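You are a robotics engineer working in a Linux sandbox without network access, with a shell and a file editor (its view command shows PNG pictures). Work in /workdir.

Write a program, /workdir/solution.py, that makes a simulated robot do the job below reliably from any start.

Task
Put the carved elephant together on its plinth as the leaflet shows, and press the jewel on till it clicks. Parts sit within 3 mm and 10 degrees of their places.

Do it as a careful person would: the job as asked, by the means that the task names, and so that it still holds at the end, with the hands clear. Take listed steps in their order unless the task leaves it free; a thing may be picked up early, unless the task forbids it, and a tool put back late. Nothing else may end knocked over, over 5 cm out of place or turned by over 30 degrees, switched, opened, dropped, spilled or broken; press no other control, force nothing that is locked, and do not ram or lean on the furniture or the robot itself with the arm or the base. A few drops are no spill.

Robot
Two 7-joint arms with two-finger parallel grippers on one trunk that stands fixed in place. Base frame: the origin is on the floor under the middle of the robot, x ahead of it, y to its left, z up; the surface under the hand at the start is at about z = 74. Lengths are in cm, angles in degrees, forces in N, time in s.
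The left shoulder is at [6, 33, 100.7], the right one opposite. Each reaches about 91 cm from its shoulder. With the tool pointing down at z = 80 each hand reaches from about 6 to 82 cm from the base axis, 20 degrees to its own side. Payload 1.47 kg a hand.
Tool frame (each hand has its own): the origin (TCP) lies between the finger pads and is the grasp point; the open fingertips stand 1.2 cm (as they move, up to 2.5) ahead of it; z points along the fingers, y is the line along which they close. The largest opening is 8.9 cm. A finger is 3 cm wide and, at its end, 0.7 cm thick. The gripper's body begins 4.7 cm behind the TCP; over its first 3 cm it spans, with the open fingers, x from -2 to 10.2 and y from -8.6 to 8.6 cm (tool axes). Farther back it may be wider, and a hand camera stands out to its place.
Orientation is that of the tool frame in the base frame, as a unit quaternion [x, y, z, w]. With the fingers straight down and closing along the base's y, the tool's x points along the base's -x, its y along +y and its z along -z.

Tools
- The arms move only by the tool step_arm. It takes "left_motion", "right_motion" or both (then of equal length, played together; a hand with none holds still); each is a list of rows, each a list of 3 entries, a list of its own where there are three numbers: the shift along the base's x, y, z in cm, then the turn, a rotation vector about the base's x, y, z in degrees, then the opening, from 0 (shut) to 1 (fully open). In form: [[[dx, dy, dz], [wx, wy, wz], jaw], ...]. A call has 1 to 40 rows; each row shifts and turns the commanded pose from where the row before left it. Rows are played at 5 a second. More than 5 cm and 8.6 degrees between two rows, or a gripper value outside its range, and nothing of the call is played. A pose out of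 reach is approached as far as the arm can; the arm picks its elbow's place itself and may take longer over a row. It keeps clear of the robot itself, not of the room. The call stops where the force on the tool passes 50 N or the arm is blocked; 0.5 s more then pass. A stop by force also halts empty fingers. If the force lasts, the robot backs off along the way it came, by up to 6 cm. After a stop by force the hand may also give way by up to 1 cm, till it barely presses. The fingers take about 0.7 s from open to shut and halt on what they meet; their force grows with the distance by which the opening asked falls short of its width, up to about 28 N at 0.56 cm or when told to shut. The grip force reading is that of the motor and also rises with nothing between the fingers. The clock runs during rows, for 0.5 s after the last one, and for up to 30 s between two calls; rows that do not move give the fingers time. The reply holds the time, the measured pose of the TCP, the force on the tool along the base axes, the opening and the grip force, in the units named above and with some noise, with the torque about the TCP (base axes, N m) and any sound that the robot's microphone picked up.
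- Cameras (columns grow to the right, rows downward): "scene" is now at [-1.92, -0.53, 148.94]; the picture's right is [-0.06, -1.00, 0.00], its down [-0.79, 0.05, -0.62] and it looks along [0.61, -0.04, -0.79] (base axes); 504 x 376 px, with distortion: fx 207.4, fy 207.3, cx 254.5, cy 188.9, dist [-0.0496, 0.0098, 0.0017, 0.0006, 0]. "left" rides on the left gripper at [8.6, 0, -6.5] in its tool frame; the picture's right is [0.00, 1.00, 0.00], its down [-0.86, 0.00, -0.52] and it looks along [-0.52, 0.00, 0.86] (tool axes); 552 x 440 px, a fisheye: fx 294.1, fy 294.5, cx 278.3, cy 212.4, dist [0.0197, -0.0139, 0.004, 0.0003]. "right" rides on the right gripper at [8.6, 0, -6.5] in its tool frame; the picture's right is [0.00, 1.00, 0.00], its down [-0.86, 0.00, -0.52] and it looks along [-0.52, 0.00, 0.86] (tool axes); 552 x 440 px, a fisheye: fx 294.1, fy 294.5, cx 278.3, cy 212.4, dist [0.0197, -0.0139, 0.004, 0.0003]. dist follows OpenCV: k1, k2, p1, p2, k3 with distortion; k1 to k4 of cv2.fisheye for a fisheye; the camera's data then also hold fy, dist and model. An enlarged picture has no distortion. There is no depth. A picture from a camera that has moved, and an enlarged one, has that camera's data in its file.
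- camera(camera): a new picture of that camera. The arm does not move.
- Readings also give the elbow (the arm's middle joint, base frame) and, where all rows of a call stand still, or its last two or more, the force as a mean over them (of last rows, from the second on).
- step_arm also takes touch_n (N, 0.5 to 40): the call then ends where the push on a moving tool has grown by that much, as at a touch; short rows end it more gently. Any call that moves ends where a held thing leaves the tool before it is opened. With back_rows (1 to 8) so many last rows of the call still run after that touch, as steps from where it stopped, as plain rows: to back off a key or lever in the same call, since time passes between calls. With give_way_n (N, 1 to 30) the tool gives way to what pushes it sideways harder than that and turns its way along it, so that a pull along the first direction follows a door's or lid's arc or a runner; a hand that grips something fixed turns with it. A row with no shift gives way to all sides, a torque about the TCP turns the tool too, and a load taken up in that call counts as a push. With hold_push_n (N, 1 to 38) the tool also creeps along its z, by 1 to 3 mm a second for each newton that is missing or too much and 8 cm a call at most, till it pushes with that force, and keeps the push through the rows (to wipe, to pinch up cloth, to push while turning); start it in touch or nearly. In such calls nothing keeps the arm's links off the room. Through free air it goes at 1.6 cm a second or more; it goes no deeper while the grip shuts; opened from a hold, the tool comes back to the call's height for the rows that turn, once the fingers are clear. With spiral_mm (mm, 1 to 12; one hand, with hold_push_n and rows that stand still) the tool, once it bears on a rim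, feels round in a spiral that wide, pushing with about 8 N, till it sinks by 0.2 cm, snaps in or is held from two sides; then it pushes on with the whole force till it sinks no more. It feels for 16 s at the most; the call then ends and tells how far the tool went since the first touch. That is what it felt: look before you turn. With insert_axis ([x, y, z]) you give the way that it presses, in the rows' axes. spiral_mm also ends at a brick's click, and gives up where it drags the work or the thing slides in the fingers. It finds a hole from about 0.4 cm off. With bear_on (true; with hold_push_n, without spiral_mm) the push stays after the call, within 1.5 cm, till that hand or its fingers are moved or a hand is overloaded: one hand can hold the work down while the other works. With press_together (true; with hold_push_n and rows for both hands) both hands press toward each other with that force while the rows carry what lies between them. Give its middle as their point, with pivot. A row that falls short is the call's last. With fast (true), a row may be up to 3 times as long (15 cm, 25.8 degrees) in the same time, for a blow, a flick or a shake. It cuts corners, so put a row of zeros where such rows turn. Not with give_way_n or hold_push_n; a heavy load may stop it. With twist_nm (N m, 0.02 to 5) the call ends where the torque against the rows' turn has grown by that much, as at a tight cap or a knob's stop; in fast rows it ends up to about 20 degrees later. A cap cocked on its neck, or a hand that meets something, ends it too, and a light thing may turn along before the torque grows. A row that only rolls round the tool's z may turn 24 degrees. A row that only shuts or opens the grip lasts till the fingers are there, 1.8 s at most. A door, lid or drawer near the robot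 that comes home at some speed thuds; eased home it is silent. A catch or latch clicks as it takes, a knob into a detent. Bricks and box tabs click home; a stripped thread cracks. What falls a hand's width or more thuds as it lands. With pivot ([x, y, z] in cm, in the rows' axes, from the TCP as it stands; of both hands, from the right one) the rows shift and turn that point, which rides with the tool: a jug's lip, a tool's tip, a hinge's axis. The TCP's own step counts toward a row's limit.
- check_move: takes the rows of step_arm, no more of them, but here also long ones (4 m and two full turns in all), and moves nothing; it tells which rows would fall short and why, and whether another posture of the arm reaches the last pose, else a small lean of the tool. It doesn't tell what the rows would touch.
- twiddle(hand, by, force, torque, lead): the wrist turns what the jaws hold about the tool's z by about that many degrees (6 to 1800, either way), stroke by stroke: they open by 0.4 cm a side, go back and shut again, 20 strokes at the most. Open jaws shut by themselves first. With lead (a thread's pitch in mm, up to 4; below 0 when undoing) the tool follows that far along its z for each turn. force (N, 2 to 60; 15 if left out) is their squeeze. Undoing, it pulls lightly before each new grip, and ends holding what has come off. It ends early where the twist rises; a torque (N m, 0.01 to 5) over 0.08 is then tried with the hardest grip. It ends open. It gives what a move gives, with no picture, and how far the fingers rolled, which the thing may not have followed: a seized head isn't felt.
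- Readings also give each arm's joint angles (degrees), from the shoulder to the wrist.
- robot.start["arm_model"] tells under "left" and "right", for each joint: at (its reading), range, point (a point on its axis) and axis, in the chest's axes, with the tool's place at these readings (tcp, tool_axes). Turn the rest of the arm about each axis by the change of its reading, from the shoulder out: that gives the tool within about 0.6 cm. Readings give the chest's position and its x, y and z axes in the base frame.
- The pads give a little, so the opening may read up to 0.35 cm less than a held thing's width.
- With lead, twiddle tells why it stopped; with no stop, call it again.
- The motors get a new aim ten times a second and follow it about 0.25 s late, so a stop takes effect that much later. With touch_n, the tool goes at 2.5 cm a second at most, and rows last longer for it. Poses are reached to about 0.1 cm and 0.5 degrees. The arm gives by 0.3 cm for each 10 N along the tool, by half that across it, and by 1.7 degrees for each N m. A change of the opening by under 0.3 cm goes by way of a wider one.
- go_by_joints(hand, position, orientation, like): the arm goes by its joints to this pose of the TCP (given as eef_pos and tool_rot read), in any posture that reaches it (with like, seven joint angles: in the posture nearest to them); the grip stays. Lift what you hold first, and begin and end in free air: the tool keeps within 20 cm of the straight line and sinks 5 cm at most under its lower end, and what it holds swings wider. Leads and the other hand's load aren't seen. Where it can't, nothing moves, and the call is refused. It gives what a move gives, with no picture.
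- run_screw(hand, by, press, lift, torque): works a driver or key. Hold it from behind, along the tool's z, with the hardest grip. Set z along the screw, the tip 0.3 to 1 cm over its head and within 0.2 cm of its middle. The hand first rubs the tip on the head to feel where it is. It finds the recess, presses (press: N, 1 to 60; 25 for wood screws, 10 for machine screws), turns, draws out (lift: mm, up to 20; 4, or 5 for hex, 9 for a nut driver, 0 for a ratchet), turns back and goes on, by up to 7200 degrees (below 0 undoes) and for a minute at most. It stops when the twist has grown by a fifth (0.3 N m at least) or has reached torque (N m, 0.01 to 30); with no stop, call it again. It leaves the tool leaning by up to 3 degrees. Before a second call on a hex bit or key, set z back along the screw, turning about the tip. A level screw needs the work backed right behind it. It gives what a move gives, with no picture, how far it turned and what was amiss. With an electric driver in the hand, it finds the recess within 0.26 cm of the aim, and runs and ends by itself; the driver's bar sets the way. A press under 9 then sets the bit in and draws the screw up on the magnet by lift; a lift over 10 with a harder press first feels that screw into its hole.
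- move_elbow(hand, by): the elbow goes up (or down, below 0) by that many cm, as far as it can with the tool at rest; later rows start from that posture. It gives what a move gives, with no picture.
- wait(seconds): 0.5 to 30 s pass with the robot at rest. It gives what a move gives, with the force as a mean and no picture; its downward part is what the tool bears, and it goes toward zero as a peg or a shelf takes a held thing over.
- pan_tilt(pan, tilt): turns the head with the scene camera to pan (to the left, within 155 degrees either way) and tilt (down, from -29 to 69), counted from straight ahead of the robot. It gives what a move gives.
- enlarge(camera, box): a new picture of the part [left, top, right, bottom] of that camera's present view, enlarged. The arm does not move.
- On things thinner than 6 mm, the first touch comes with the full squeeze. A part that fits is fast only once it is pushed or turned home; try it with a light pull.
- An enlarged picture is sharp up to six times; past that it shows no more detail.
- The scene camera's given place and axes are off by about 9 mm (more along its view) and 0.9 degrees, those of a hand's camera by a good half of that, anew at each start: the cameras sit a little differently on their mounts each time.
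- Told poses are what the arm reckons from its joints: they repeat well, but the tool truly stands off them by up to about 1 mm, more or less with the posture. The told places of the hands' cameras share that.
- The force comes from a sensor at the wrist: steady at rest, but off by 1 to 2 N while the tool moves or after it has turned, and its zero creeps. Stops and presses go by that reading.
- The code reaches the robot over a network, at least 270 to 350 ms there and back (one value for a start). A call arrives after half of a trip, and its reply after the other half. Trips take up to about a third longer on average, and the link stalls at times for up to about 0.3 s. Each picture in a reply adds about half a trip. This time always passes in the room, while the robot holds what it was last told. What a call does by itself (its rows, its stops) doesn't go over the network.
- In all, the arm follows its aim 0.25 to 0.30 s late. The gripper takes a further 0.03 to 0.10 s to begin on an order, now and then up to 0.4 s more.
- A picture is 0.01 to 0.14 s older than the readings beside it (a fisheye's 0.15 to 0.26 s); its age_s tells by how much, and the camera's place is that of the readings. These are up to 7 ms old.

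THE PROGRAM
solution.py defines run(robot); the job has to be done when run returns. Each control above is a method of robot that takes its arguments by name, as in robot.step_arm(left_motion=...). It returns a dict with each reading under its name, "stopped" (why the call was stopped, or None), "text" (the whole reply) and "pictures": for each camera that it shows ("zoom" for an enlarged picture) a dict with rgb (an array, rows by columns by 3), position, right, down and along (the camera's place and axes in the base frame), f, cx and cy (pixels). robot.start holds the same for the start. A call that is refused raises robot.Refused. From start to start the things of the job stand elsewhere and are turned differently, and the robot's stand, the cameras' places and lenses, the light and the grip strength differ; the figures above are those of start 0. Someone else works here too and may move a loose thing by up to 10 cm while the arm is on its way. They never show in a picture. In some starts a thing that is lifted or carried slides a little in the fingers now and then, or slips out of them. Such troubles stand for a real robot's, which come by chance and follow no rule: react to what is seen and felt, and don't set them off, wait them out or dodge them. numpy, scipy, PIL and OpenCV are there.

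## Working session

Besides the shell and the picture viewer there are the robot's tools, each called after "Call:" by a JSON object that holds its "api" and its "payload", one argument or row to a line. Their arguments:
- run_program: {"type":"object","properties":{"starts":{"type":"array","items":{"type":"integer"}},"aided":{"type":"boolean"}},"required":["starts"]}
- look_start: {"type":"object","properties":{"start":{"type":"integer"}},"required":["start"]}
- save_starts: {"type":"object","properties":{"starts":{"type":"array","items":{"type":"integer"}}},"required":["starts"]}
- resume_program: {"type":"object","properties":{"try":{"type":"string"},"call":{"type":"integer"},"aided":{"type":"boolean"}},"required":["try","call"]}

Start 0 reads:
clock: 0.0
left_eef_pos: [44.31, 13.35, 99.99]
left_tool_rot: [0.0, 1.0, 0.0, 0.0]
left_contact_force: [0.0, 0.0, 0.0]
left_wrist_torque: [0.0, 0.0, 0.0]
left_width: 8.88
left_finger_force: 0.1
left_joint angles: [40.2, -8.8, -12.3, 120.8, -2.0, 67.8, -151.2]
left_elbow: [7.19, 33.51, 130.41]
right_eef_pos: [46.25, -26.7, 102.27]
right_tool_rot: [0.0, 1.0, 0.0, 0.0]
right_contact_force: [0.0, 0.0, 0.0]
right_wrist_torque: [0.0, 0.0, 0.0]
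right_width: 8.88
right_finger_force: 0.0
right_joint angles: [47.7, -16.8, -34.4, 121.8, -9.9, 72.5, -162.5]
right_elbow: [5.31, -38.2, 129.98]
chest position: [0.0, 0.0, 100.72]
chest axes: [[1.0, -0.0002, 0.0], [0.0002, 1.0, 0.0], [0.0, 0.0, 1.0]]
head pan, tilt: [-3.6, 52.0]
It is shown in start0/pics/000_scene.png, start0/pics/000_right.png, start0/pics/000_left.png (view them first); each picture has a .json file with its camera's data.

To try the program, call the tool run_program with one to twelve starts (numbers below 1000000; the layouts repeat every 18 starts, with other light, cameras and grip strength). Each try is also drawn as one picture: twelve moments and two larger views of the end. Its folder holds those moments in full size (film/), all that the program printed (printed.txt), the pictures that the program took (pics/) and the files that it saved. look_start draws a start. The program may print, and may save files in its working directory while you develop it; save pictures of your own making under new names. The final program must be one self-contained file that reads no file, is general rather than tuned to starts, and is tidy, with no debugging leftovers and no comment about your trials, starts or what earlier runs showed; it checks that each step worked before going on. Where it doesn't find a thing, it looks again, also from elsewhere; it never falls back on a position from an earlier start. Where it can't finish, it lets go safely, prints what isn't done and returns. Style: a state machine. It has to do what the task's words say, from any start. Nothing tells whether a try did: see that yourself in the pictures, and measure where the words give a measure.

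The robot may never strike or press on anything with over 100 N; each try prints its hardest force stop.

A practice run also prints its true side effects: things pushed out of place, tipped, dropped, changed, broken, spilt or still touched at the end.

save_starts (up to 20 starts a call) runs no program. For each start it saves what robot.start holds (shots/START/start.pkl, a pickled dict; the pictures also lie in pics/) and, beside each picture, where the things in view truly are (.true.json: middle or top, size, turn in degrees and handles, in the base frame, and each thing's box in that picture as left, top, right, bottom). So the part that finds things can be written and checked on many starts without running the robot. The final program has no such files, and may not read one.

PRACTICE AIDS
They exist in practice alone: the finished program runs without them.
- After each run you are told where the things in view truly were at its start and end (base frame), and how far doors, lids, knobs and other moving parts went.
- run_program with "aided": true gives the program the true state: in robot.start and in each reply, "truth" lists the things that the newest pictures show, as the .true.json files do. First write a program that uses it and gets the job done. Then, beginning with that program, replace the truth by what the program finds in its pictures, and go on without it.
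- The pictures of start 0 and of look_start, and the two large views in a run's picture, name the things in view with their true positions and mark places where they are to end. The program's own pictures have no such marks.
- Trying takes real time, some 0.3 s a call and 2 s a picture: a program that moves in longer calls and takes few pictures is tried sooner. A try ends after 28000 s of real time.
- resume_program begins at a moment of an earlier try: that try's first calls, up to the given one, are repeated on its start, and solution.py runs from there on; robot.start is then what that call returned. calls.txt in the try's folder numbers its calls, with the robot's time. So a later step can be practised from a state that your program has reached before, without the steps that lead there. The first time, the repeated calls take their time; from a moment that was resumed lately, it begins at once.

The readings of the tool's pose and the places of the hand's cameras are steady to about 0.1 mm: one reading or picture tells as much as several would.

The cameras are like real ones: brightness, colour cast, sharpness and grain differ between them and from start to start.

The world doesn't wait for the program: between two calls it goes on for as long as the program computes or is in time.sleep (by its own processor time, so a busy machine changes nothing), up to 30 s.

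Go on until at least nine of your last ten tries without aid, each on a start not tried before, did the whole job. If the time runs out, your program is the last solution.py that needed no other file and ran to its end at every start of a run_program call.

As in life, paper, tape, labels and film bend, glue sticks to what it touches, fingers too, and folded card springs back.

```bash
cd /workdir; ls -laR . | head -50; cat start0/pics/*.json; nproc; free -g
```

```text
.:
total 16
drwxr-xr-x  4 agent agent 4096 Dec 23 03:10 .
drwxr-xr-x 22 root  root  4096 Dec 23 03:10 ..
drwxr-xr-x  2 agent agent 4096 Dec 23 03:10 pics
drwxr-xr-x  3 agent agent 4096 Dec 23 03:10 start0

./pics:
total 8
drwxr-xr-x 2 agent agent 4096 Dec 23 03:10 .
drwxr-xr-x 4 agent agent 4096 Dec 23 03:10 ..

./start0:
total 12
drwxr-xr-x 3 agent agent 4096 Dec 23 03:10 .
drwxr-xr-x 4 agent agent 4096 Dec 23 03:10 ..
drwxr-xr-x 2 agent agent 4096 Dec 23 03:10 pics

./start0/pics:
total 984
drwxr-xr-x 2 agent agent   4096 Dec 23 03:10 .
drwxr-xr-x 3 agent agent   4096 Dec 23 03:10 ..
-rw-r--r-- 1 agent agent    270 Jan  1  1970 000_left.json
-rw-r--r-- 1 agent agent 385616 Jan  1  1970 000_left.png
-rw-r--r-- 1 agent agent    268 Jan  1  1970 000_right.json
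-rw-r--r-- 1 agent agent 314460 Jan  1  1970 000_right.png
-rw-r--r-- 1 agent agent    271 Jan  1  1970 000_scene.json
-rw-r--r-- 1 agent agent 280459 Jan  1  1970 000_scene.png
{"position": [35.68, 13.32, 106.46], "right": [0.0009, 1.0, -0.0002], "down": [0.8559, -0.0008, 0.5171], "along": [0.5171, -0.0007, -0.8559], "f": 294.1, "cx": 278.3, "cy": 212.4, "fy": 294.5, "dist": [0.0197, -0.0139, 0.004, 0.0003], "model": "fisheye", "age_s": 0.178}{"position": [37.63, -26.69, 108.72], "right": [0.0002, 1.0, -0.0003], "down": [0.8564, -0.0, 0.5164], "along": [0.5164, -0.0004, -0.8564], "f": 294.1, "cx": 278.3, "cy": 212.4, "fy": 294.5, "dist": [0.0197, -0.0139, 0.004, 0.0003], "model": "fisheye", "age_s": 0.201}{"position": [-1.92, -0.53, 148.94], "right": [-0.0634, -0.998, 0.0], "down": [-0.7869, 0.05, -0.6151], "along": [0.6138, -0.039, -0.7885], "f": 207.4, "cx": 254.5, "cy": 188.9, "fy": 207.3, "dist": [-0.0496, 0.0098, 0.0017, 0.0006, 0], "model": "radial", "age_s": 0.115}2
               total        used        free      shared  buff/cache   available
Mem:               3           0           3           0           0           3
Swap:              0           0           0
```

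View /workdir/start0/pics/000_scene.png

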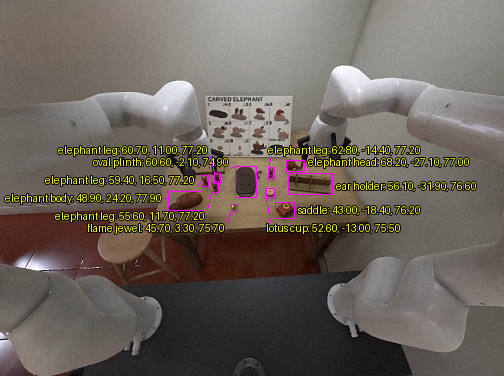

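View /workdir/start0/pics/000_right.png

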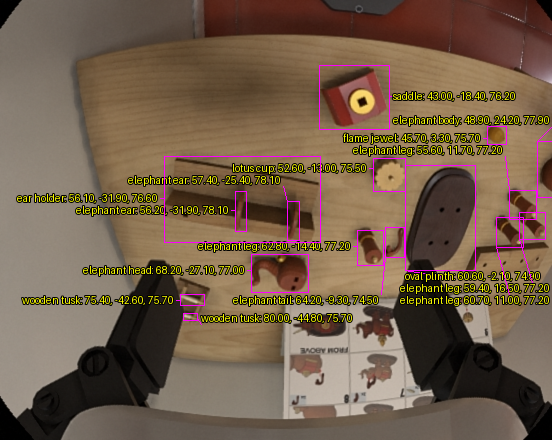

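View /workdir/start0/pics/000_left.png

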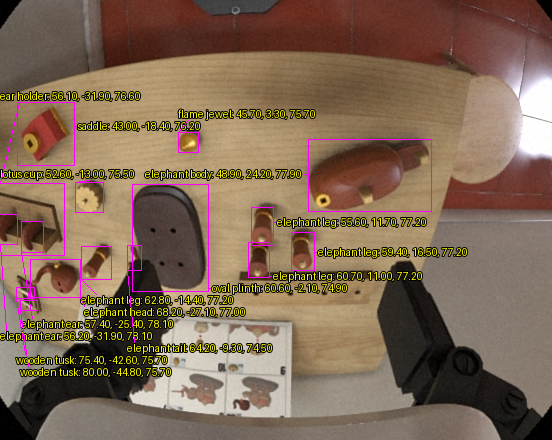

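Call:
{"api": "save_starts", "payload": {
  "starts": [0,1,2,3,4,5,6,7,8,9,10,11,12,13,14,15,16,17]
}}

```text
shots/0: start.pkl, pics/000_scene.true.json, pics/000_right.true.json, pics/000_left.true.json
shots/1: start.pkl, pics/000_scene.true.json, pics/000_right.true.json, pics/000_left.true.json
shots/2: start.pkl, pics/000_scene.true.json, pics/000_right.true.json, pics/000_left.true.json
shots/3: start.pkl, pics/000_scene.true.json, pics/000_right.true.json, pics/000_left.true.json
shots/4: start.pkl, pics/000_scene.true.json, pics/000_right.true.json, pics/000_left.true.json
shots/5: start.pkl, pics/000_scene.true.json, pics/000_right.true.json, pics/000_left.true.json
shots/6: start.pkl, pics/000_scene.true.json, pics/000_right.true.json, pics/000_left.true.json
shots/7: start.pkl, pics/000_scene.true.json, pics/000_right.true.json, pics/000_left.true.json
shots/8: start.pkl, pics/000_scene.true.json, pics/000_right.true.json, pics/000_left.true.json
shots/9: start.pkl, pics/000_scene.true.json, pics/000_right.true.json, pics/000_left.true.json
shots/10: start.pkl, pics/000_scene.true.json, pics/000_right.true.json, pics/000_left.true.json
shots/11: start.pkl, pics/000_scene.true.json, pics/000_right.true.json, pics/000_left.true.json
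shots/12: start.pkl, pics/000_scene.true.json, pics/000_right.true.json, pics/000_left.true.json
shots/13: start.pkl, pics/000_scene.true.json, pics/000_right.true.json, pics/000_left.true.json
shots/14: start.pkl, pics/000_scene.true.json, pics/000_right.true.json, pics/000_left.true.json
shots/15: start.pkl, pics/000_scene.true.json, pics/000_right.true.json, pics/000_left.true.json
shots/16: start.pkl, pics/000_scene.true.json, pics/000_right.true.json, pics/000_left.true.json
shots/17: start.pkl, pics/000_scene.true.json, pics/000_right.true.json, pics/000_left.true.json
```

```bash
cd /workdir; cat > solution.py <<'EOF'
import numpy as np, pickle
def run(robot):
    s=robot.start
    print({k:(v if k not in('pictures','truth') else '..') for k,v in s.items()})
    print(s.get('truth'))
    r=robot.enlarge(camera='scene',box=[200,90,300,165])
    print({k:(v if k not in('pictures','truth') else '..') for k,v in r.items()})
    for k,p in r['pictures'].items():
        print(k,{a:(b if a!='rgb' else b.shape) for a,b in p.items()})
    robot.enlarge(camera='scene',box=[160,150,260,225])
    robot.enlarge(camera='scene',box=[250,150,350,225])
    robot.enlarge(camera='scene',box=[205,95,255,135])
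EOF
```

```text
(no output)
```

Call:
{"api": "run_program", "payload": {
  "starts": [0],
  "aided": true
}}

```text
start 0: the program ran to its end; ended at 2 s after 4 calls; force stops 0; side effects: none; picture: runs/002_start0/film.png
truly, at the start (base frame, cm): oval plinth middle [60.6, -2.1, 74.9], turned -1.0 degrees; elephant leg middle [55.6, 11.7, 77.2], turned 141.0 degrees; elephant leg middle [59.4, 16.5, 77.2], turned 169.0 degrees; elephant leg middle [62.8, -14.4, 77.2], turned -49.0 degrees; elephant leg middle [60.7, 11.0, 77.2], turned -166.0 degrees; elephant body middle [48.9, 24.2, 77.9], turned 111.0 degrees; elephant head middle [68.2, -27.1, 77.0], turned -102.0 degrees; elephant ear middle [57.4, -25.4, 78.1], turned 79.0 degrees; elephant ear middle [56.2, -31.9, 78.1], turned 79.0 degrees; elephant tail middle [64.2, -9.3, 74.5], turned -76.0 degrees; wooden tusk middle [75.4, -42.6, 75.7], turned -115.0 degrees; wooden tusk middle [80.0, -44.8, 75.7], turned -115.0 degrees; saddle middle [43.0, -18.4, 76.2], turned 26.0 degrees; lotus cup middle [52.6, -13.0, 75.5], turned 96.0 degrees; flame jewel middle [45.7, 3.3, 75.7], turned -39.0 degrees; ear holder middle [56.1, -31.9, 76.6], turned -101.0 degrees
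truly, at the end (base frame, cm): oval plinth middle [60.6, -2.1, 74.9], turned -1.0 degrees; elephant leg middle [55.6, 11.7, 77.2], turned 141.0 degrees; elephant leg middle [59.4, 16.5, 77.2], turned 169.0 degrees; elephant leg middle [62.8, -14.4, 77.2], turned -49.0 degrees; elephant leg middle [60.7, 11.0, 77.2], turned -166.0 degrees; elephant body middle [48.9, 24.2, 77.9], turned 111.0 degrees; elephant head middle [68.2, -27.1, 77.0], turned -102.0 degrees; elephant ear middle [57.4, -25.4, 78.1], turned 79.0 degrees; elephant ear middle [56.2, -31.9, 78.1], turned 79.0 degrees; elephant tail middle [64.2, -9.3, 74.5], turned -76.0 degrees; wooden tusk middle [75.4, -42.6, 75.7], turned -115.0 degrees; wooden tusk middle [80.0, -44.8, 75.7], turned -115.0 degrees; saddle middle [43.0, -18.4, 76.2], turned 26.0 degrees; lotus cup middle [52.6, -13.0, 75.5], turned 96.0 degrees; flame jewel middle [45.7, 3.3, 75.7], turned -39.0 degrees; ear holder middle [56.1, -31.9, 76.6], turned -101.0 degrees
0.0, 1.8], 'yaw': -1.0, 'tilt': 0, 'foot_top_z': [74.0, 75.8]}, {'name': 'elephant leg', 'centre': [55.6, 11.7, 77.2], 'size': [2.5, 2.5, 6.5], 'yaw': 141.0, 'tilt': 0, 'foot_top_z': [74.0, 80.5]}, {'name': 'elephant leg', 'centre': [59.4, 16.5, 77.2], 'size': [2.5, 2.5, 6.5], 'yaw': 169.0, 'tilt': 0, 'foot_top_z': [74.0, 80.5]}, {'name': 'elephant leg', 'centre': [62.8, -14.4, 77.2], 'size': [2.5, 2.5, 6.5], 'yaw': -49.0, 'tilt': 0, 'foot_top_z': [74.0, 80.5]}, {'name': 'elephant leg', 'centre': [60.7, 11.0, 77.2], 'size': [2.5, 2.5, 6.5], 'yaw': -166.0, 'tilt': 0, 'foot_top_z': [74.0, 80.5]}, {'name': 'elephant body', 'centre': [48.9, 24.2, 77.9], 'size': [15.0, 5.8, 7.9], 'yaw': 111.0, 'tilt': 0, 'foot_top_z': [74.0, 81.9]}, {'name': 'elephant head', 'centre': [68.2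, -27.1, 77.0], 'size': [8.5, 4.5, 6.0], 'yaw': -102.0, 'tilt': 0, 'foot_top_z': [74.0, 80.0]}, {'name': 'elephant ear', 'centre': [57.4, -25.4, 78.1], 'size': [0.5, 4.4, 5.2], 'yaw': 79.0, 'tilt': 3, 'foot_top_z': [75.3, 80.8]}, {'name': 'elephant ear', 'centre': [56.2, -31.9, 78.1], 'size': [0.5, 4.4, 5.2], 'yaw': 79.0, 'tilt': 3, 'foot_top_z': [75.3, 80.8]}, {'name': 'elephant tail', 'centre': [64.2, -9.3, 74.5], 'size': [3.1, 1.1, 4.9], 'yaw': -76.0, 'tilt': 90, 'foot_top_z': [73.8, 75.2]}, {'name': 'wooden tusk', 'centre': [75.4, -42.6, 75.7], 'size': [0.9, 0.9, 5.3], 'yaw': -115.0, 'tilt': 89, 'foot_top_z': [75.3, 76.2]}, {'name': 'wooden tusk', 'centre': [80.0, -44.8, 75.7], 'size': [0.9, 0.9, 5.3], 'yaw': -115.0, 'tilt': 89, 'foot_top_z': [75.3, 76.2]}, {'name': 'saddle', 'centre': [43.0, -18.4, 76.2], 'size': [4.6, 6.8, 4.3], 'yaw': 26.0, 'tilt': 0, 'foot_top_z': [74.0, 78.3]}, {'name': 'lotus cup', 'centre': [52.6, -13.0, 75.5], 'size': [4.2, 4.2, 3.0], 'yaw': 96.0, 'tilt': 0, 'foot_top_z': [74.0, 77.0]}, {'name': 'flame jewel', 'centre': [45.7, 3.3, 75.7], 'size': [2.3, 2.3, 3.3], 'yaw': -39.0, 'tilt': 0, 'foot_top_z': [74.0, 77.3]}, {'name': 'ear holder', 'centre': [56.1, -31.9, 76.6], 'size': [19.0, 7.0, 5.2], 'yaw': -101.0, 'tilt': 0, 'foot_top_z': [74.0, 79.2]}]
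{'stopped': None, 'text': '4.91 times; it has an f, cx and cy of its own', '4.91 times; it has an f, cx and cy of its own': '', 'truth': '..', 'pictures': '..'}
zoom {'position': array([ -1.92,  -0.53, 148.94]), 'right': array([-0.0631, -0.998 ,  0.    ]), 'down': array([-0.7869,  0.0498, -0.6151]), 'along': array([ 0.6139, -0.0388, -0.7885]), 'f': 1017.6, 'cx': 274.6, 'cy': 493.9, 'age_s': 0.135, 'rgb': (376, 504, 3)}
```

```bash
cd /workdir; ls -R runs; cat runs/002_start0/printed.txt; cat runs/002_start0/calls.txt; cat shots/0/pics/000_right.true.json; python3 -c "
import cv2,scipy,numpy,sys;print(cv2.__version__,scipy.__version__,numpy.__version__,sys.version)"; pip list 2>/dev/null; which gcc g++ cc
```

```text
runs:
002_start0

runs/002_start0:
calls.txt
film
film.png
pics
printed.txt
solution.py

runs/002_start0/film:
00_0s.png
01_0s.png
02_0s.png
03_0s.png
04_0s.png
05_0s.png
06_2s.png
07_2s.png
08_2s.png
09_2s.png
10_2s.png
11_2s.png

runs/002_start0/pics:
000_left.json
000_left.png
000_right.json
000_right.png
000_scene.json
000_scene.png
001_zoom.json
001_zoom.png
002_zoom.json
002_zoom.png
003_zoom.json
003_zoom.png
004_zoom.json
004_zoom.png
{'stopped': None, 'text': 'clock: 0.0\nleft_eef_pos: [44.31, 13.35, 99.99]\nleft_tool_rot: [0.0, 1.0, 0.0, 0.0]\nleft_contact_force: [0.0, 0.0, 0.0]\nleft_wrist_torque: [0.0, 0.0, 0.0]\nleft_width: 8.88\nleft_finger_force: 0.1\nleft_joint angles: [40.2, -8.8, -12.3, 120.8, -2.0, 67.8, -151.2]\nleft_elbow: [7.19, 33.51, 130.41]\nright_eef_pos: [46.25, -26.7, 102.27]\nright_tool_rot: [0.0, 1.0, 0.0, 0.0]\nright_contact_force: [0.0, 0.0, 0.0]\nright_wrist_torque: [0.0, 0.0, 0.0]\nright_width: 8.88\nright_finger_force: 0.0\nright_joint angles: [47.7, -16.8, -34.4, 121.8, -9.9, 72.5, -162.5]\nright_elbow: [5.31, -38.2, 129.98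]\nchest position: [0.0, 0.0, 100.72]\nchest axes: [[1.0, -0.0002, 0.0], [0.0002, 1.0, 0.0], [0.0, 0.0, 1.0]]\nhead pan, tilt: [-3.6, 52.0]', 'clock': 0.0, 'left_eef_pos': [44.31, 13.35, 99.99], 'left_tool_rot': [0.0, 1.0, 0.0, 0.0], 'left_contact_force': [0.0, 0.0, 0.0], 'left_wrist_torque': [0.0, 0.0, 0.0], 'left_width': 8.88, 'left_finger_force': 0.1, 'left_joint angles': [40.2, -8.8, -12.3, 120.8, -2.0, 67.8, -151.2], 'left_elbow': [7.19, 33.51, 130.41], 'right_eef_pos': [46.25, -26.7, 102.27], 'right_tool_rot': [0.0, 1.0, 0.0, 0.0], 'right_contact_force': [0.0, 0.0, 0.0], 'right_wrist_torque': [0.0, 0.0, 0.0], 'right_width': 8.88, 'right_finger_force': 0.0, 'right_joint angles': [47.7, -16.8, -34.4, 121.8, -9.9, 72.5, -162.5], 'right_elbow': [5.31, -38.2, 129.98], 'chest position': [0.0, 0.0, 100.72], 'chest axes': [[1.0, -0.0002, 0.0], [0.0002, 1.0, 0.0], [0.0, 0.0, 1.0]], 'head pan, tilt': [-3.6, 52.0], 'truth': '..', 'pictures': '..', 'arm_model': {'left': {'at': [40.21, -8.81, -12.31, 120.84, -2.02, 67.76, -151.22], 'range': [[-175.0, 175.0], [-116.0, 118.0], [-175.0, 175.0], [-3.0, 181.0], [-175.0, 175.0], [-95.0, 178.0], [-175.0, 175.0]], 'point': [[6.0, 33.0, 0.0], [6.0, 33.0, 0.0], [2.57, 35.9, 28.95], [7.17, 33.48, 29.74], [37.65, 17.03, 23.96], [37.65, 17.03, 23.96], [44.31, 13.37, 14.26]], 'axis': [[0.0, 0.0, -1.0], [0.6456, 0.7637, 0.0], [0.1169, -0.0988, -0.9882], [0.4699, 0.8821, -0.0326], [-0.8112, 0.4461, 0.3782], [0.4819, 0.8762, 0.0], [-0.0003, 0.0001, 1.0]], 'slides': [False, False, False, False, False, False, False], 'tcp': [44.31, 13.36, -0.72], 'tool_axes': [[-1.0, 0.0005, -0.0003], [0.0005, 1.0, -0.0001], [0.0003, -0.0001, -1.0]]}, 'right': {'at': [47.7, -16.81, -34.37, 121.79, -9.86, 72.51, -162.53], 'range': [[-175.0, 175.0], [-116.0, 118.0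], [-175.0, 175.0], [-3.0, 181.0], [-175.0, 175.0], [-95.0, 178.0], [-175.0, 175.0]], 'point': [[6.0, -33.0, 0.0], [6.0, -33.0, 0.0], [0.3, -39.27, 28.05], [5.28, -38.19, 29.3], [39.02, -28.96, 26.26], [39.02, -28.96, 26.26], [46.26, -26.68, 16.55]], 'axis': [[0.0, 0.0, 1.0], [-0.7396, 0.673, 0.0], [-0.1947, -0.2139, 0.9573], [-0.2468, 0.9552, 0.1633], [0.9095, 0.2865, -0.3014], [-0.3005, 0.9538, 0.0], [-0.0008, -0.0003, -1.0]], 'slides': [False, False, False, False, False, False, False], 'tcp': [46.25, -26.68, 1.57], 'tool_axes': [[-1.0, -0.0002, 0.0008], [-0.0002, 1.0, -0.0003], [-0.0008, -0.0003, -1.0]]}}}
[{'name': 'oval plinth', 'centre': [60.6, -2.1, 74.9], 'size': [18.0, 10.0, 1.8], 'yaw': -1.0, 'tilt': 0, 'foot_top_z': [74.0, 75.8]}, {'name': 'elephant leg', 'centre': [55.6, 11.7, 77.2], 'size': [2.5, 2.5, 6.5], 'yaw': 141.0, 'tilt': 0, 'foot_top_z': [74.0, 80.5]}, {'name': 'elephant leg', 'centre': [59.4, 16.5, 77.2], 'size': [2.5, 2.5, 6.5], 'yaw': 169.0, 'tilt': 0, 'foot_top_z': [74.0, 80.5]}, {'name': 'elephant leg', 'centre': [62.8, -14.4, 77.2], 'size': [2.5, 2.5, 6.5], 'yaw': -49.0, 'tilt': 0, 'foot_top_z': [74.0, 80.5]}, {'name': 'elephant leg', 'centre': [60.7, 11.0, 77.2], 'size': [2.5, 2.5, 6.5], 'yaw': -166.0, 'tilt': 0, 'foot_top_z': [74.0, 80.5]}, {'name': 'elephant body', 'centre': [48.9, 24.2, 77.9], 'size': [15.0, 5.8, 7.9], 'yaw': 111.0, 'tilt': 0, 'foot_top_z': [74.0, 81.9]}, {'name': 'elephant head', 'centre': [68.2, -27.1, 77.0], 'size': [8.5, 4.5, 6.0], 'yaw': -102.0, 'tilt': 0, 'foot_top_z': [74.0, 80.0]}, {'name': 'elephant ear', 'centre': [57.4, -25.4, 78.1], 'size': [0.5, 4.4, 5.2], 'yaw': 79.0, 'tilt': 3, 'foot_top_z': [75.3, 80.8]}, {'name': 'elephant ear', 'centre': [56.2, -31.9, 78.1], 'size': [0.5, 4.4, 5.2], 'yaw': 79.0, 'tilt': 3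, 'foot_top_z': [75.3, 80.8]}, {'name': 'elephant tail', 'centre': [64.2, -9.3, 74.5], 'size': [3.1, 1.1, 4.9], 'yaw': -76.0, 'tilt': 90, 'foot_top_z': [73.8, 75.2]}, {'name': 'wooden tusk', 'centre': [75.4, -42.6, 75.7], 'size': [0.9, 0.9, 5.3], 'yaw': -115.0, 'tilt': 89, 'foot_top_z': [75.3, 76.2]}, {'name': 'wooden tusk', 'centre': [80.0, -44.8, 75.7], 'size': [0.9, 0.9, 5.3], 'yaw': -115.0, 'tilt': 89, 'foot_top_z': [75.3, 76.2]}, {'name': 'saddle', 'centre': [43.0, -18.4, 76.2], 'size': [4.6, 6.8, 4.3], 'yaw': 26.0, 'tilt': 0, 'foot_top_z': [74.0, 78.3]}, {'name': 'lotus cup', 'centre': [52.6, -13.0, 75.5], 'size': [4.2, 4.2, 3.0], 'yaw': 96.0, 'tilt': 0, 'foot_top_z': [74.0, 77.0]}, {'name': 'flame jewel', 'centre': [45.7, 3.3, 75.7], 'size': [2.3, 2.3, 3.3], 'yaw': -39.0, 'tilt': 0, 'foot_top_z': [74.0, 77.3]}, {'name': 'ear holder', 'centre': [56.1, -31.9, 76.6], 'size': [19.0, 7.0, 5.2], 'yaw': -101.0, 'tilt': 0, 'foot_top_z': [74.0, 79.2]}]
{'stopped': None, 'text': '4.91 times; it has an f, cx and cy of its own', '4.91 times; it has an f, cx and cy of its own': '', 'truth': '..', 'pictures': '..'}
zoom {'position': array([ -1.92,  -0.53, 148.94]), 'right': array([-0.0631, -0.998 ,  0.    ]), 'down': array([-0.7869,  0.0498, -0.6151]), 'along': array([ 0.6139, -0.0388, -0.7885]), 'f': 1017.6, 'cx': 274.6, 'cy': 493.9, 'age_s': 0.135, 'rgb': (376, 504, 3)}
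1 0.2 s enlarge
2 0.7 s enlarge
3 1.2 s enlarge
4 1.7 s enlarge
{"time_s": 0.0, "things": [{"name": "oval plinth", "centre": [60.6, -2.1, 74.9], "size": [18.0, 10.0, 1.8], "yaw": -1.0, "tilt": 0, "foot_top_z": [74.0, 75.8], "box": [405, 165, 475, 270]}, {"name": "elephant leg", "centre": [55.6, 11.7, 77.2], "size": [2.5, 2.5, 6.5], "yaw": 141.0, "tilt": 0, "foot_top_z": [74.0, 80.5], "box": [509, 190, 536, 219]}, {"name": "elephant leg", "centre": [59.4, 16.5, 77.2], "size": [2.5, 2.5, 6.5], "yaw": 169.0, "tilt": 0, "foot_top_z": [74.0, 80.5], "box": [519, 212, 545, 239]}, {"name": "elephant leg", "centre": [62.8, -14.4, 77.2], "size": [2.5, 2.5, 6.5], "yaw": -49.0, "tilt": 0, "foot_top_z": [74.0, 80.5], "box": [357, 230, 383, 265]}, {"name": "elephant leg", "centre": [60.7, 11.0, 77.2], "size": [2.5, 2.5, 6.5], "yaw": -166.0, "tilt": 0, "foot_top_z": [74.0, 80.5], "box": [496, 217, 523, 247]}, {"name": "elephant body", "centre": [48.9, 24.2, 77.9], "size": [15.0, 5.8, 7.9], "yaw": 111.0, "tilt": 0, "foot_top_z": [74.0, 81.9], "box": [537, 141, 600, 197]}, {"name": "elephant head", "centre": [68.2, -27.1, 77.0], "size": [8.5, 4.5, 6.0], "yaw": -102.0, "tilt": 0, "foot_top_z": [74.0, 80.0], "box": [251, 254, 308, 292]}, {"name": "elephant ear", "centre": [57.4, -25.4, 78.1], "size": [0.5, 4.4, 5.2], "yaw": 79.0, "tilt": 3, "foot_top_z": [75.3, 80.8], "box": [287, 201, 299, 240]}, {"name": "elephant ear", "centre": [56.2, -31.9, 78.1], "size": [0.5, 4.4, 5.2], "yaw": 79.0, "tilt": 3, "foot_top_z": [75.3, 80.8], "box": [235, 191, 246, 231]}, {"name": "elephant tail", "centre": [64.2, -9.3, 74.5], "size": [3.1, 1.1, 4.9], "yaw": -76.0, "tilt": 90, "foot_top_z": [73.8, 75.2], "box": [385, 227, 404, 257]}, {"name": "wooden tusk", "centre": [75.4, -42.6, 75.7], "size": [0.9, 0.9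, 5.3], "yaw": -115.0, "tilt": 89, "foot_top_z": [75.3, 76.2], "box": [180, 294, 204, 305]}, {"name": "wooden tusk", "centre": [80.0, -44.8, 75.7], "size": [0.9, 0.9, 5.3], "yaw": -115.0, "tilt": 89, "foot_top_z": [75.3, 76.2], "box": [183, 313, 197, 320]}, {"name": "saddle", "centre": [43.0, -18.4, 76.2], "size": [4.6, 6.8, 4.3], "yaw": 26.0, "tilt": 0, "foot_top_z": [74.0, 78.3], "box": [319, 65, 389, 129]}, {"name": "lotus cup", "centre": [52.6, -13.0, 75.5], "size": [4.2, 4.2, 3.0], "yaw": 96.0, "tilt": 0, "foot_top_z": [74.0, 77.0], "box": [373, 158, 405, 191]}, {"name": "flame jewel", "centre": [45.7, 3.3, 75.7], "size": [2.3, 2.3, 3.3], "yaw": -39.0, "tilt": 0, "foot_top_z": [74.0, 77.3], "box": [487, 126, 506, 144]}, {"name": "ear holder", "centre": [56.1, -31.9, 76.6], "size": [19.0, 7.0, 5.2], "yaw": -101.0, "tilt": 0, "foot_top_z": [74.0, 79.2], "box": [164, 156, 320, 242]}]}4.12.0 1.16.1 2.3.5 3.13.15 (main, Aug  5 2026, 12:25:43) [GCC 15.3.0]which: no gcc in (/usr/local/sbin:/usr/local/bin:/usr/sbin:/usr/bin:/sbin:/bin)
which: no g++ in (/usr/local/sbin:/usr/local/bin:/usr/sbin:/usr/bin:/sbin:/bin)
which: no cc in (/usr/local/sbin:/usr/local/bin:/usr/sbin:/usr/bin:/sbin:/bin)
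```

View /workdir/runs/002_start0/film.png

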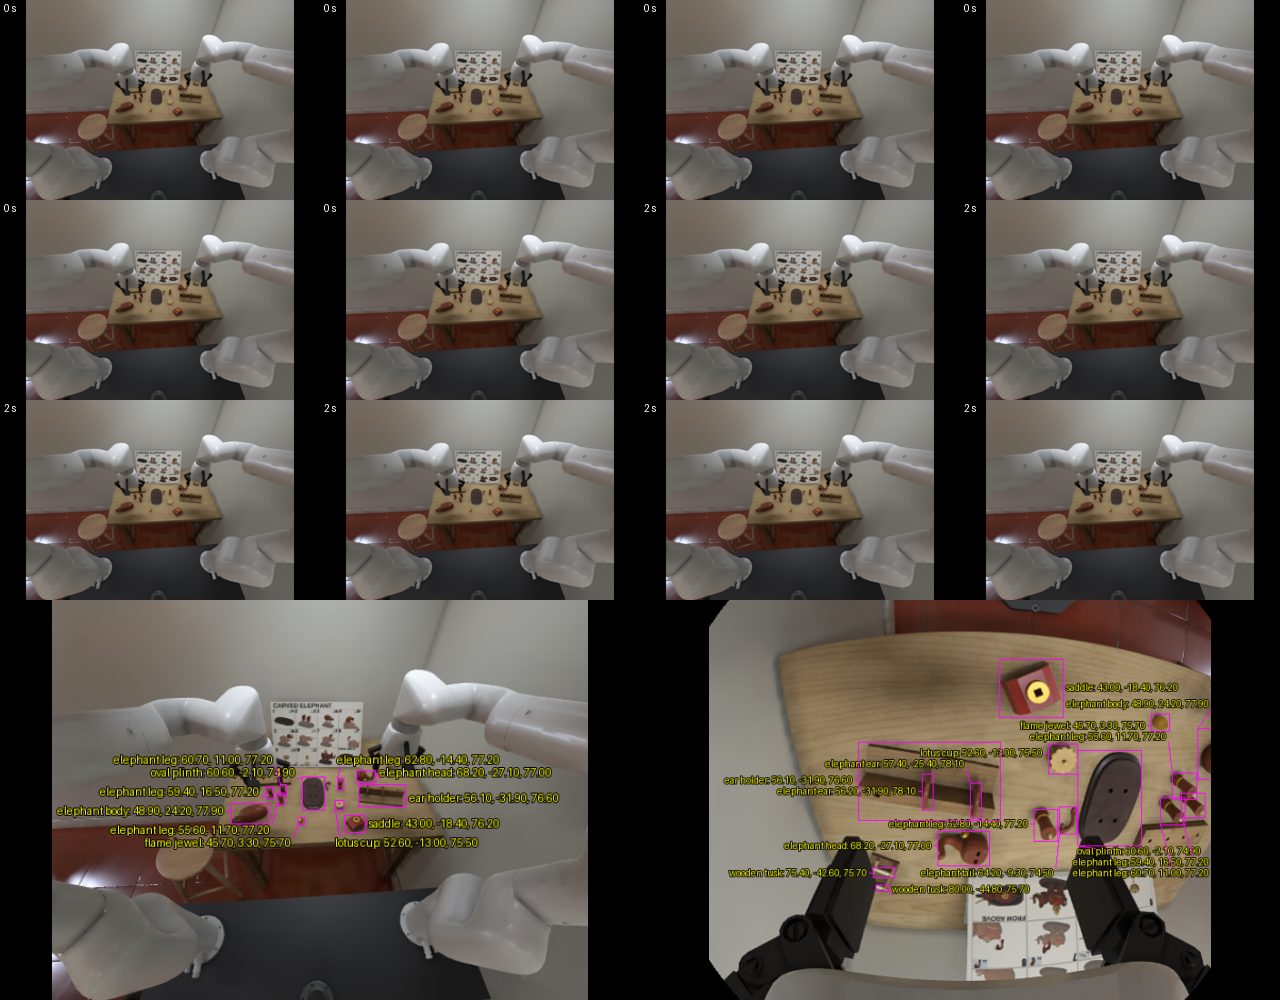

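```bash
cd /workdir; mkdir -p tools v; cat > tools/mont.py <<'EOF'
import sys,cv2,numpy as np
# usage: mont.py out cols scale files...
out,cols,sc=sys.argv[1],int(sys.argv[2]),float(sys.argv[3])
ims=[]
for f in sys.argv[4:]:
    im=cv2.imread(f); im=cv2.resize(im,None,fx=sc,fy=sc,interpolation=cv2.INTER_CUBIC if sc>1 else cv2.INTER_AREA)
    p=f.split('/')
    cv2.putText(im,(p[-3] if len(p)>2 else '')+'/'+p[-1][:-4],(3,12),0,0.4,(0,255,255),1); ims.append(im)
h=max(i.shape[0] for i in ims); w=max(i.shape[1] for i in ims)
rows=(len(ims)+cols-1)//cols
M=np.zeros((rows*h,cols*w,3),np.uint8)
for k,i in enumerate(ims): M[k//cols*h:k//cols*h+i.shape[0],k%cols*w:k%cols*w+i.shape[1]]=i
cv2.imwrite(out,M)
EOF
python3 tools/mont.py v/a.png 2 1.8 runs/002_start0/pics/00[1-4]_zoom.png
```

```text
(no output)
```

View /workdir/v/a.png

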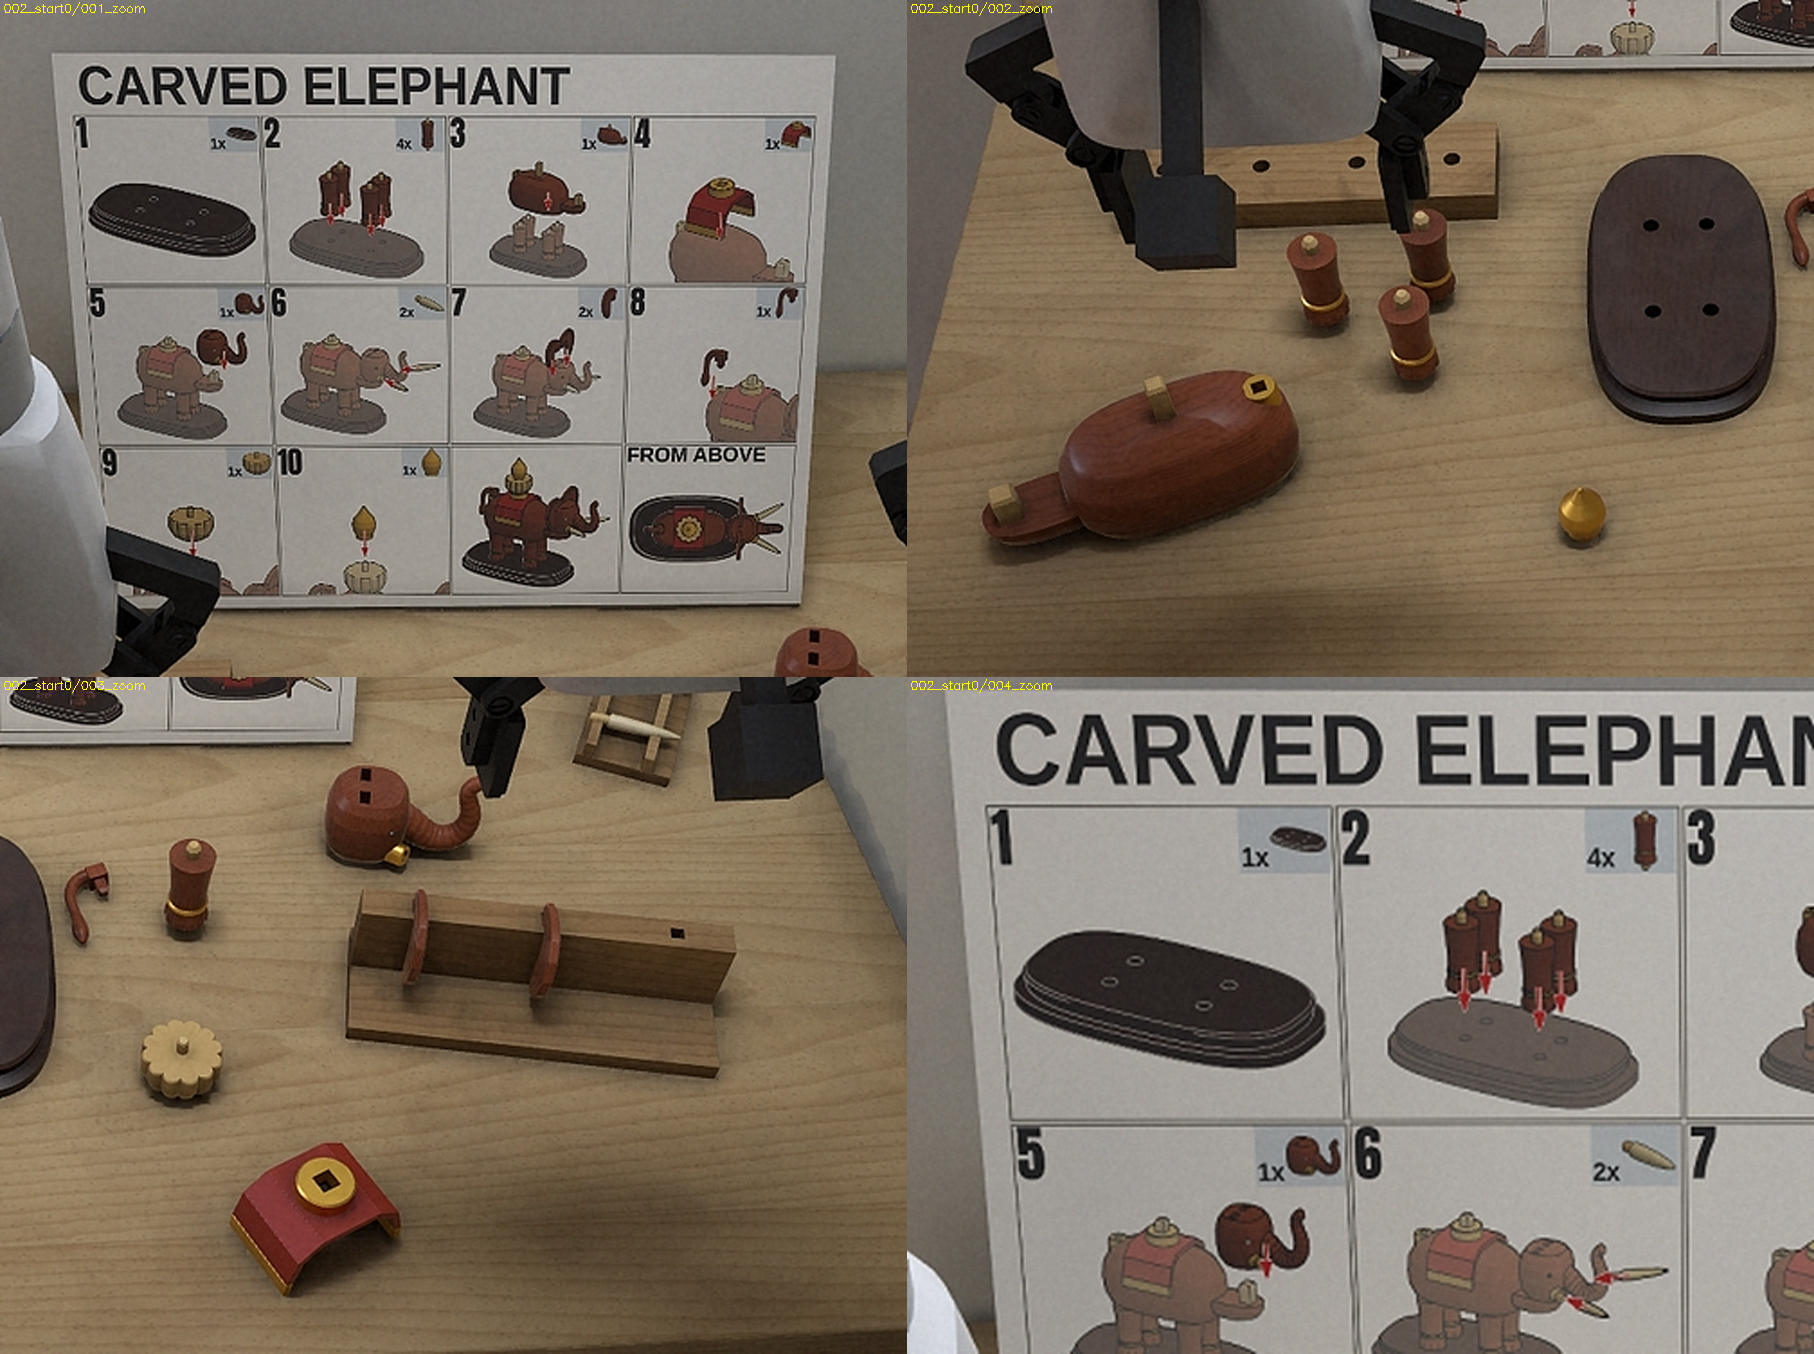

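```bash
cd /workdir; cat > tools/lay.py <<'EOF'
import json,glob,pickle,cv2,numpy as np
for s in range(18):
    T={}
    for c in ('scene','left','right'):
        for t in json.load(open(f'shots/{s}/pics/000_{c}.true.json'))['things']:
            T[(t['name'],tuple(t['centre']))]=t
    st=pickle.load(open(f'shots/{s}/start.pkl','rb'))
    print('---',s,st['left_eef_pos'],st['right_eef_pos'],st['head pan, tilt'],st['chest position'])
    for k in sorted(T): t=T[k]; print('  ',t['name'][-10:],t['centre'],t['size'] if s<3 or 'ear h' in t['name'] else '',t['yaw'],t['tilt'],t['foot_top_z'][0], {a:b for a,b in t.items() if a not in('name','centre','size','yaw','tilt','foot_top_z','box')} or '')
EOF
python3 tools/lay.py > v/lay.txt; head -100 v/lay.txt
python3 - <<'EOF'
import cv2,numpy as np
ims=[cv2.resize(cv2.imread(f'/workdir/shots/{s}/pics/000_scene.png')[70:270,120:400],None,fx=1.7,fy=1.7,interpolation=cv2.INTER_CUBIC) for s in range(18)]
ims+=[ims[0]*0]*2
cv2.imwrite('/workdir/v/a.png',np.vstack([np.hstack(ims[i*4:i*4+4]) for i in range(5)]))
EOF
```

```text
--- 0 [44.31, 13.35, 99.99] [46.25, -26.7, 102.27] [-3.6, 52.0] [0.0, 0.0, 100.72]
   ear holder [56.1, -31.9, 76.6] [19.0, 7.0, 5.2] -101.0 0 74.0 
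   phant body [48.9, 24.2, 77.9] [15.0, 5.8, 7.9] 111.0 0 74.0 
   ephant ear [56.2, -31.9, 78.1] [0.5, 4.4, 5.2] 79.0 3 75.3 
   ephant ear [57.4, -25.4, 78.1] [0.5, 4.4, 5.2] 79.0 3 75.3 
   phant head [68.2, -27.1, 77.0] [8.5, 4.5, 6.0] -102.0 0 74.0 
   ephant leg [55.6, 11.7, 77.2] [2.5, 2.5, 6.5] 141.0 0 74.0 
   ephant leg [59.4, 16.5, 77.2] [2.5, 2.5, 6.5] 169.0 0 74.0 
   ephant leg [60.7, 11.0, 77.2] [2.5, 2.5, 6.5] -166.0 0 74.0 
   ephant leg [62.8, -14.4, 77.2] [2.5, 2.5, 6.5] -49.0 0 74.0 
   phant tail [64.2, -9.3, 74.5] [3.1, 1.1, 4.9] -76.0 90 73.8 
   lame jewel [45.7, 3.3, 75.7] [2.3, 2.3, 3.3] -39.0 0 74.0 
   lotus cup [52.6, -13.0, 75.5] [4.2, 4.2, 3.0] 96.0 0 74.0 
   val plinth [60.6, -2.1, 74.9] [18.0, 10.0, 1.8] -1.0 0 74.0 
   saddle [43.0, -18.4, 76.2] [4.6, 6.8, 4.3] 26.0 0 74.0 
   ooden tusk [75.4, -42.6, 75.7] [0.9, 0.9, 5.3] -115.0 89 75.3 
   ooden tusk [80.0, -44.8, 75.7] [0.9, 0.9, 5.3] -115.0 89 75.3 
--- 1 [44.14, 13.74, 103.8] [43.67, -24.32, 99.52] [-2.5, 50.8] [0.02, -0.02, 100.7]
   ear holder [53.2, -25.2, 76.6] [19.0, 7.0, 5.2] -58.0 0 74.0 
   phant body [51.9, 30.5, 77.9] [15.0, 5.8, 7.9] 93.0 0 74.0 
   ephant ear [49.7, -19.6, 78.1] [0.5, 4.4, 5.2] 122.0 3 75.3 
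   ephant ear [53.3, -25.2, 78.1] [0.5, 4.4, 5.2] 122.0 3 75.3 
   phant head [67.8, -18.0, 77.0] [8.5, 4.5, 6.0] -82.0 0 74.0 
   ephant leg [41.8, -8.5, 77.2] [2.5, 2.5, 6.5] 78.0 0 74.0 
   ephant leg [57.3, 17.0, 77.2] [2.5, 2.5, 6.5] -148.0 0 74.0 
   ephant leg [60.5, 11.0, 77.2] [2.5, 2.5, 6.5] 15.0 0 74.0 
   ephant leg [79.2, 27.2, 77.2] [2.5, 2.5, 6.5] -46.0 0 74.0 
   phant tail [85.7, -39.0, 74.5] [3.1, 1.1, 4.9] 45.0 90 73.8 
   lame jewel [51.5, -4.1, 75.7] [2.3, 2.3, 3.3] -93.0 0 74.0 
   lotus cup [49.2, 11.4, 75.5] [4.2, 4.2, 3.0] 28.0 0 74.0 
   val plinth [65.5, -5.4, 74.9] [18.0, 10.0, 1.8] 179.0 0 74.0 
   saddle [42.8, -0.5, 76.2] [4.6, 6.8, 4.3] -119.0 0 74.0 
   ooden tusk [65.9, -41.4, 75.7] [0.9, 0.9, 5.3] -102.0 89 75.3 
   ooden tusk [70.8, -42.4, 75.7] [0.9, 0.9, 5.3] -102.0 89 75.3 
--- 2 [39.04, 3.01, 106.23] [48.94, -33.85, 100.6] [-14.3, 54.0] [0.02, 0.01, 100.71]
   ear holder [44.2, -34.6, 76.6] [19.0, 7.0, 5.2] -83.0 0 74.0 
   phant body [51.4, 11.0, 77.9] [15.0, 5.8, 7.9] 92.0 0 74.0 
   ephant ear [43.5, -28.0, 78.1] [0.5, 4.4, 5.2] 97.0 3 75.3 
   ephant ear [44.3, -34.6, 78.1] [0.5, 4.4, 5.2] 97.0 3 75.3 
   phant head [61.1, -28.8, 77.0] [8.5, 4.5, 6.0] -78.0 0 74.0 
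   ephant leg [40.0, 13.2, 77.2] [2.5, 2.5, 6.5] 0.0 0 74.0 
   ephant leg [42.3, 3.9, 77.2] [2.5, 2.5, 6.5] -92.0 0 74.0 
   ephant leg [51.4, 24.8, 77.2] [2.5, 2.5, 6.5] -9.0 0 74.0 
   ephant leg [72.1, 11.0, 77.2] [2.5, 2.5, 6.5] 140.0 0 74.0 
   phant tail [37.4, -46.8, 74.5] [3.1, 1.1, 4.9] 178.0 90 73.8 
   lame jewel [34.1, -31.9, 75.7] [2.3, 2.3, 3.3] 178.0 0 74.0 
   lotus cup [33.8, -18.2, 75.5] [4.2, 4.2, 3.0] -40.0 0 74.0 
   val plinth [54.4, -8.0, 74.9] [18.0, 10.0, 1.8] -176.0 0 74.0 
   saddle [38.6, -7.6, 76.2] [4.6, 6.8, 4.3] 5.0 0 74.0 
   ooden tusk [57.1, -49.2, 75.7] [0.9, 0.9, 5.3] -81.0 89 75.3 
   ooden tusk [62.0, -48.4, 75.7] [0.9, 0.9, 5.3] -81.0 89 75.3 
--- 3 [44.67, 12.32, 104.77] [50.97, -30.12, 99.26] [-7.3, 52.8] [0.01, 0.01, 100.7]
   ear holder [47.2, -29.8, 76.6] [19.0, 7.0, 5.2] -68.0 0 74.0 
   phant body [46.5, 18.9, 77.9]  -14.0 0 74.0 
   ephant ear [44.8, -23.7, 78.1]  112.0 3 75.3 
   ephant ear [47.2, -29.8, 78.1]  112.0 3 75.3 
   phant head [66.4, -26.0, 77.0]  -129.0 0 74.0 
   ephant leg [42.3, -4.8, 77.2]  158.0 0 74.0 
   ephant leg [52.8, 7.2, 77.2]  -172.0 0 74.0 
   ephant leg [82.0, 28.9, 77.2]  116.0 0 74.0 
   ephant leg [84.5, 34.1, 77.2]  136.0 0 74.0 
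   phant tail [59.7, -46.6, 74.5]  69.0 90 73.8 
   lame jewel [50.6, -10.1, 75.7]  94.0 0 74.0 
   lotus cup [61.3, 10.9, 75.5]  143.0 0 74.0 
   val plinth [66.9, -4.1, 74.9]  61.0 0 74.0 
   saddle [60.4, 23.0, 76.2]  145.0 0 74.0 
   ooden tusk [76.0, -34.9, 75.7]  -105.0 89 75.3 
   ooden tusk [80.8, -36.2, 75.7]  -105.0 89 75.3 
--- 4 [43.25, 16.43, 100.95] [42.42, -18.3, 107.87] [-4.5, 49.5] [0.01, -0.01, 100.7]
   ear holder [60.7, -34.2, 76.6] [19.0, 7.0, 5.2] -86.0 0 74.0 
   phant body [62.3, 23.6, 78.0]  -105.0 0 74.0 
   ephant ear [60.2, -27.6, 78.1]  94.0 3 75.3 
   ephant ear [60.7, -34.1, 78.1]  94.0 3 75.3 
   phant head [74.0, -22.5, 77.0]  -104.0 0 74.0 
   ephant leg [46.9, 18.1, 77.2]  -100.0 0 74.0 
   ephant leg [47.4, 23.2, 77.2]  44.0 0 74.0 
   ephant leg [65.9, 10.8, 77.2]  100.0 0 74.0 
   ephant leg [80.4, 36.0, 77.2]  68.0 0 74.0 
   phant tail [68.9, -11.0, 75.1]  179.0 100 73.2 
   lame jewel [52.2, -23.7, 75.7]  28.0 0 74.0 
   lotus cup [49.7, -17.5, 75.5]  -54.0 0 74.0 
   val plinth [62.8, -5.8, 74.9]  -81.0 0 74.0 
   saddle [50.1, -1.9, 76.2]  55.0 0 74.0 
   ooden tusk [83.0, -33.5, 75.7]  -64.0 89 75.3 
   ooden tusk [87.5, -31.3, 75.7]  -64.0 89 75.3 
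--- 5 [40.51, 53.29, 105.69] [40.77, -28.73, 104.13] [1.4, 40.4] [-0.03, 0.0, 100.7]
   ear holder [61.6, -42.3, 76.6] [19.0, 7.0, 5.2] -86.0 0 74.0 
   phant body [52.3, -3.6, 77.9]  -85.0 0 74.0 
   ephant ear [61.3, -35.7, 78.1]  94.0 3 75.3 
   ephant ear [61.7, -42.3, 78.1]  94.0 3 75.3 
   phant head [74.5, -35.9, 77.0]  -112.0 0 74.0 
   ephant leg [61.3, 9.1, 77.2]  -151.0 0 74.0 
   ephant leg [61.7, -5.5, 77.2]  -121.0 0 74.0 
   ephant leg [68.8, -3.7, 77.2]  40.0 0 74.0 
   ephant leg [87.5, 14.7, 77.2]  39.0 0 74.0 
   phant tail [62.7, -27.1, 74.5]  137.0 90 73.8 
   lame jewel [69.5, -51.4, 75.7]  50.0 0 74.0 
   lotus cup [47.4, -37.2, 75.5]  -120.0 0 74.0 
   val plinth [69.3, -18.6, 74.9]  21.0 0 74.0 
   saddle [61.1, 19.0, 76.2]  -92.0 0 74.0 
```

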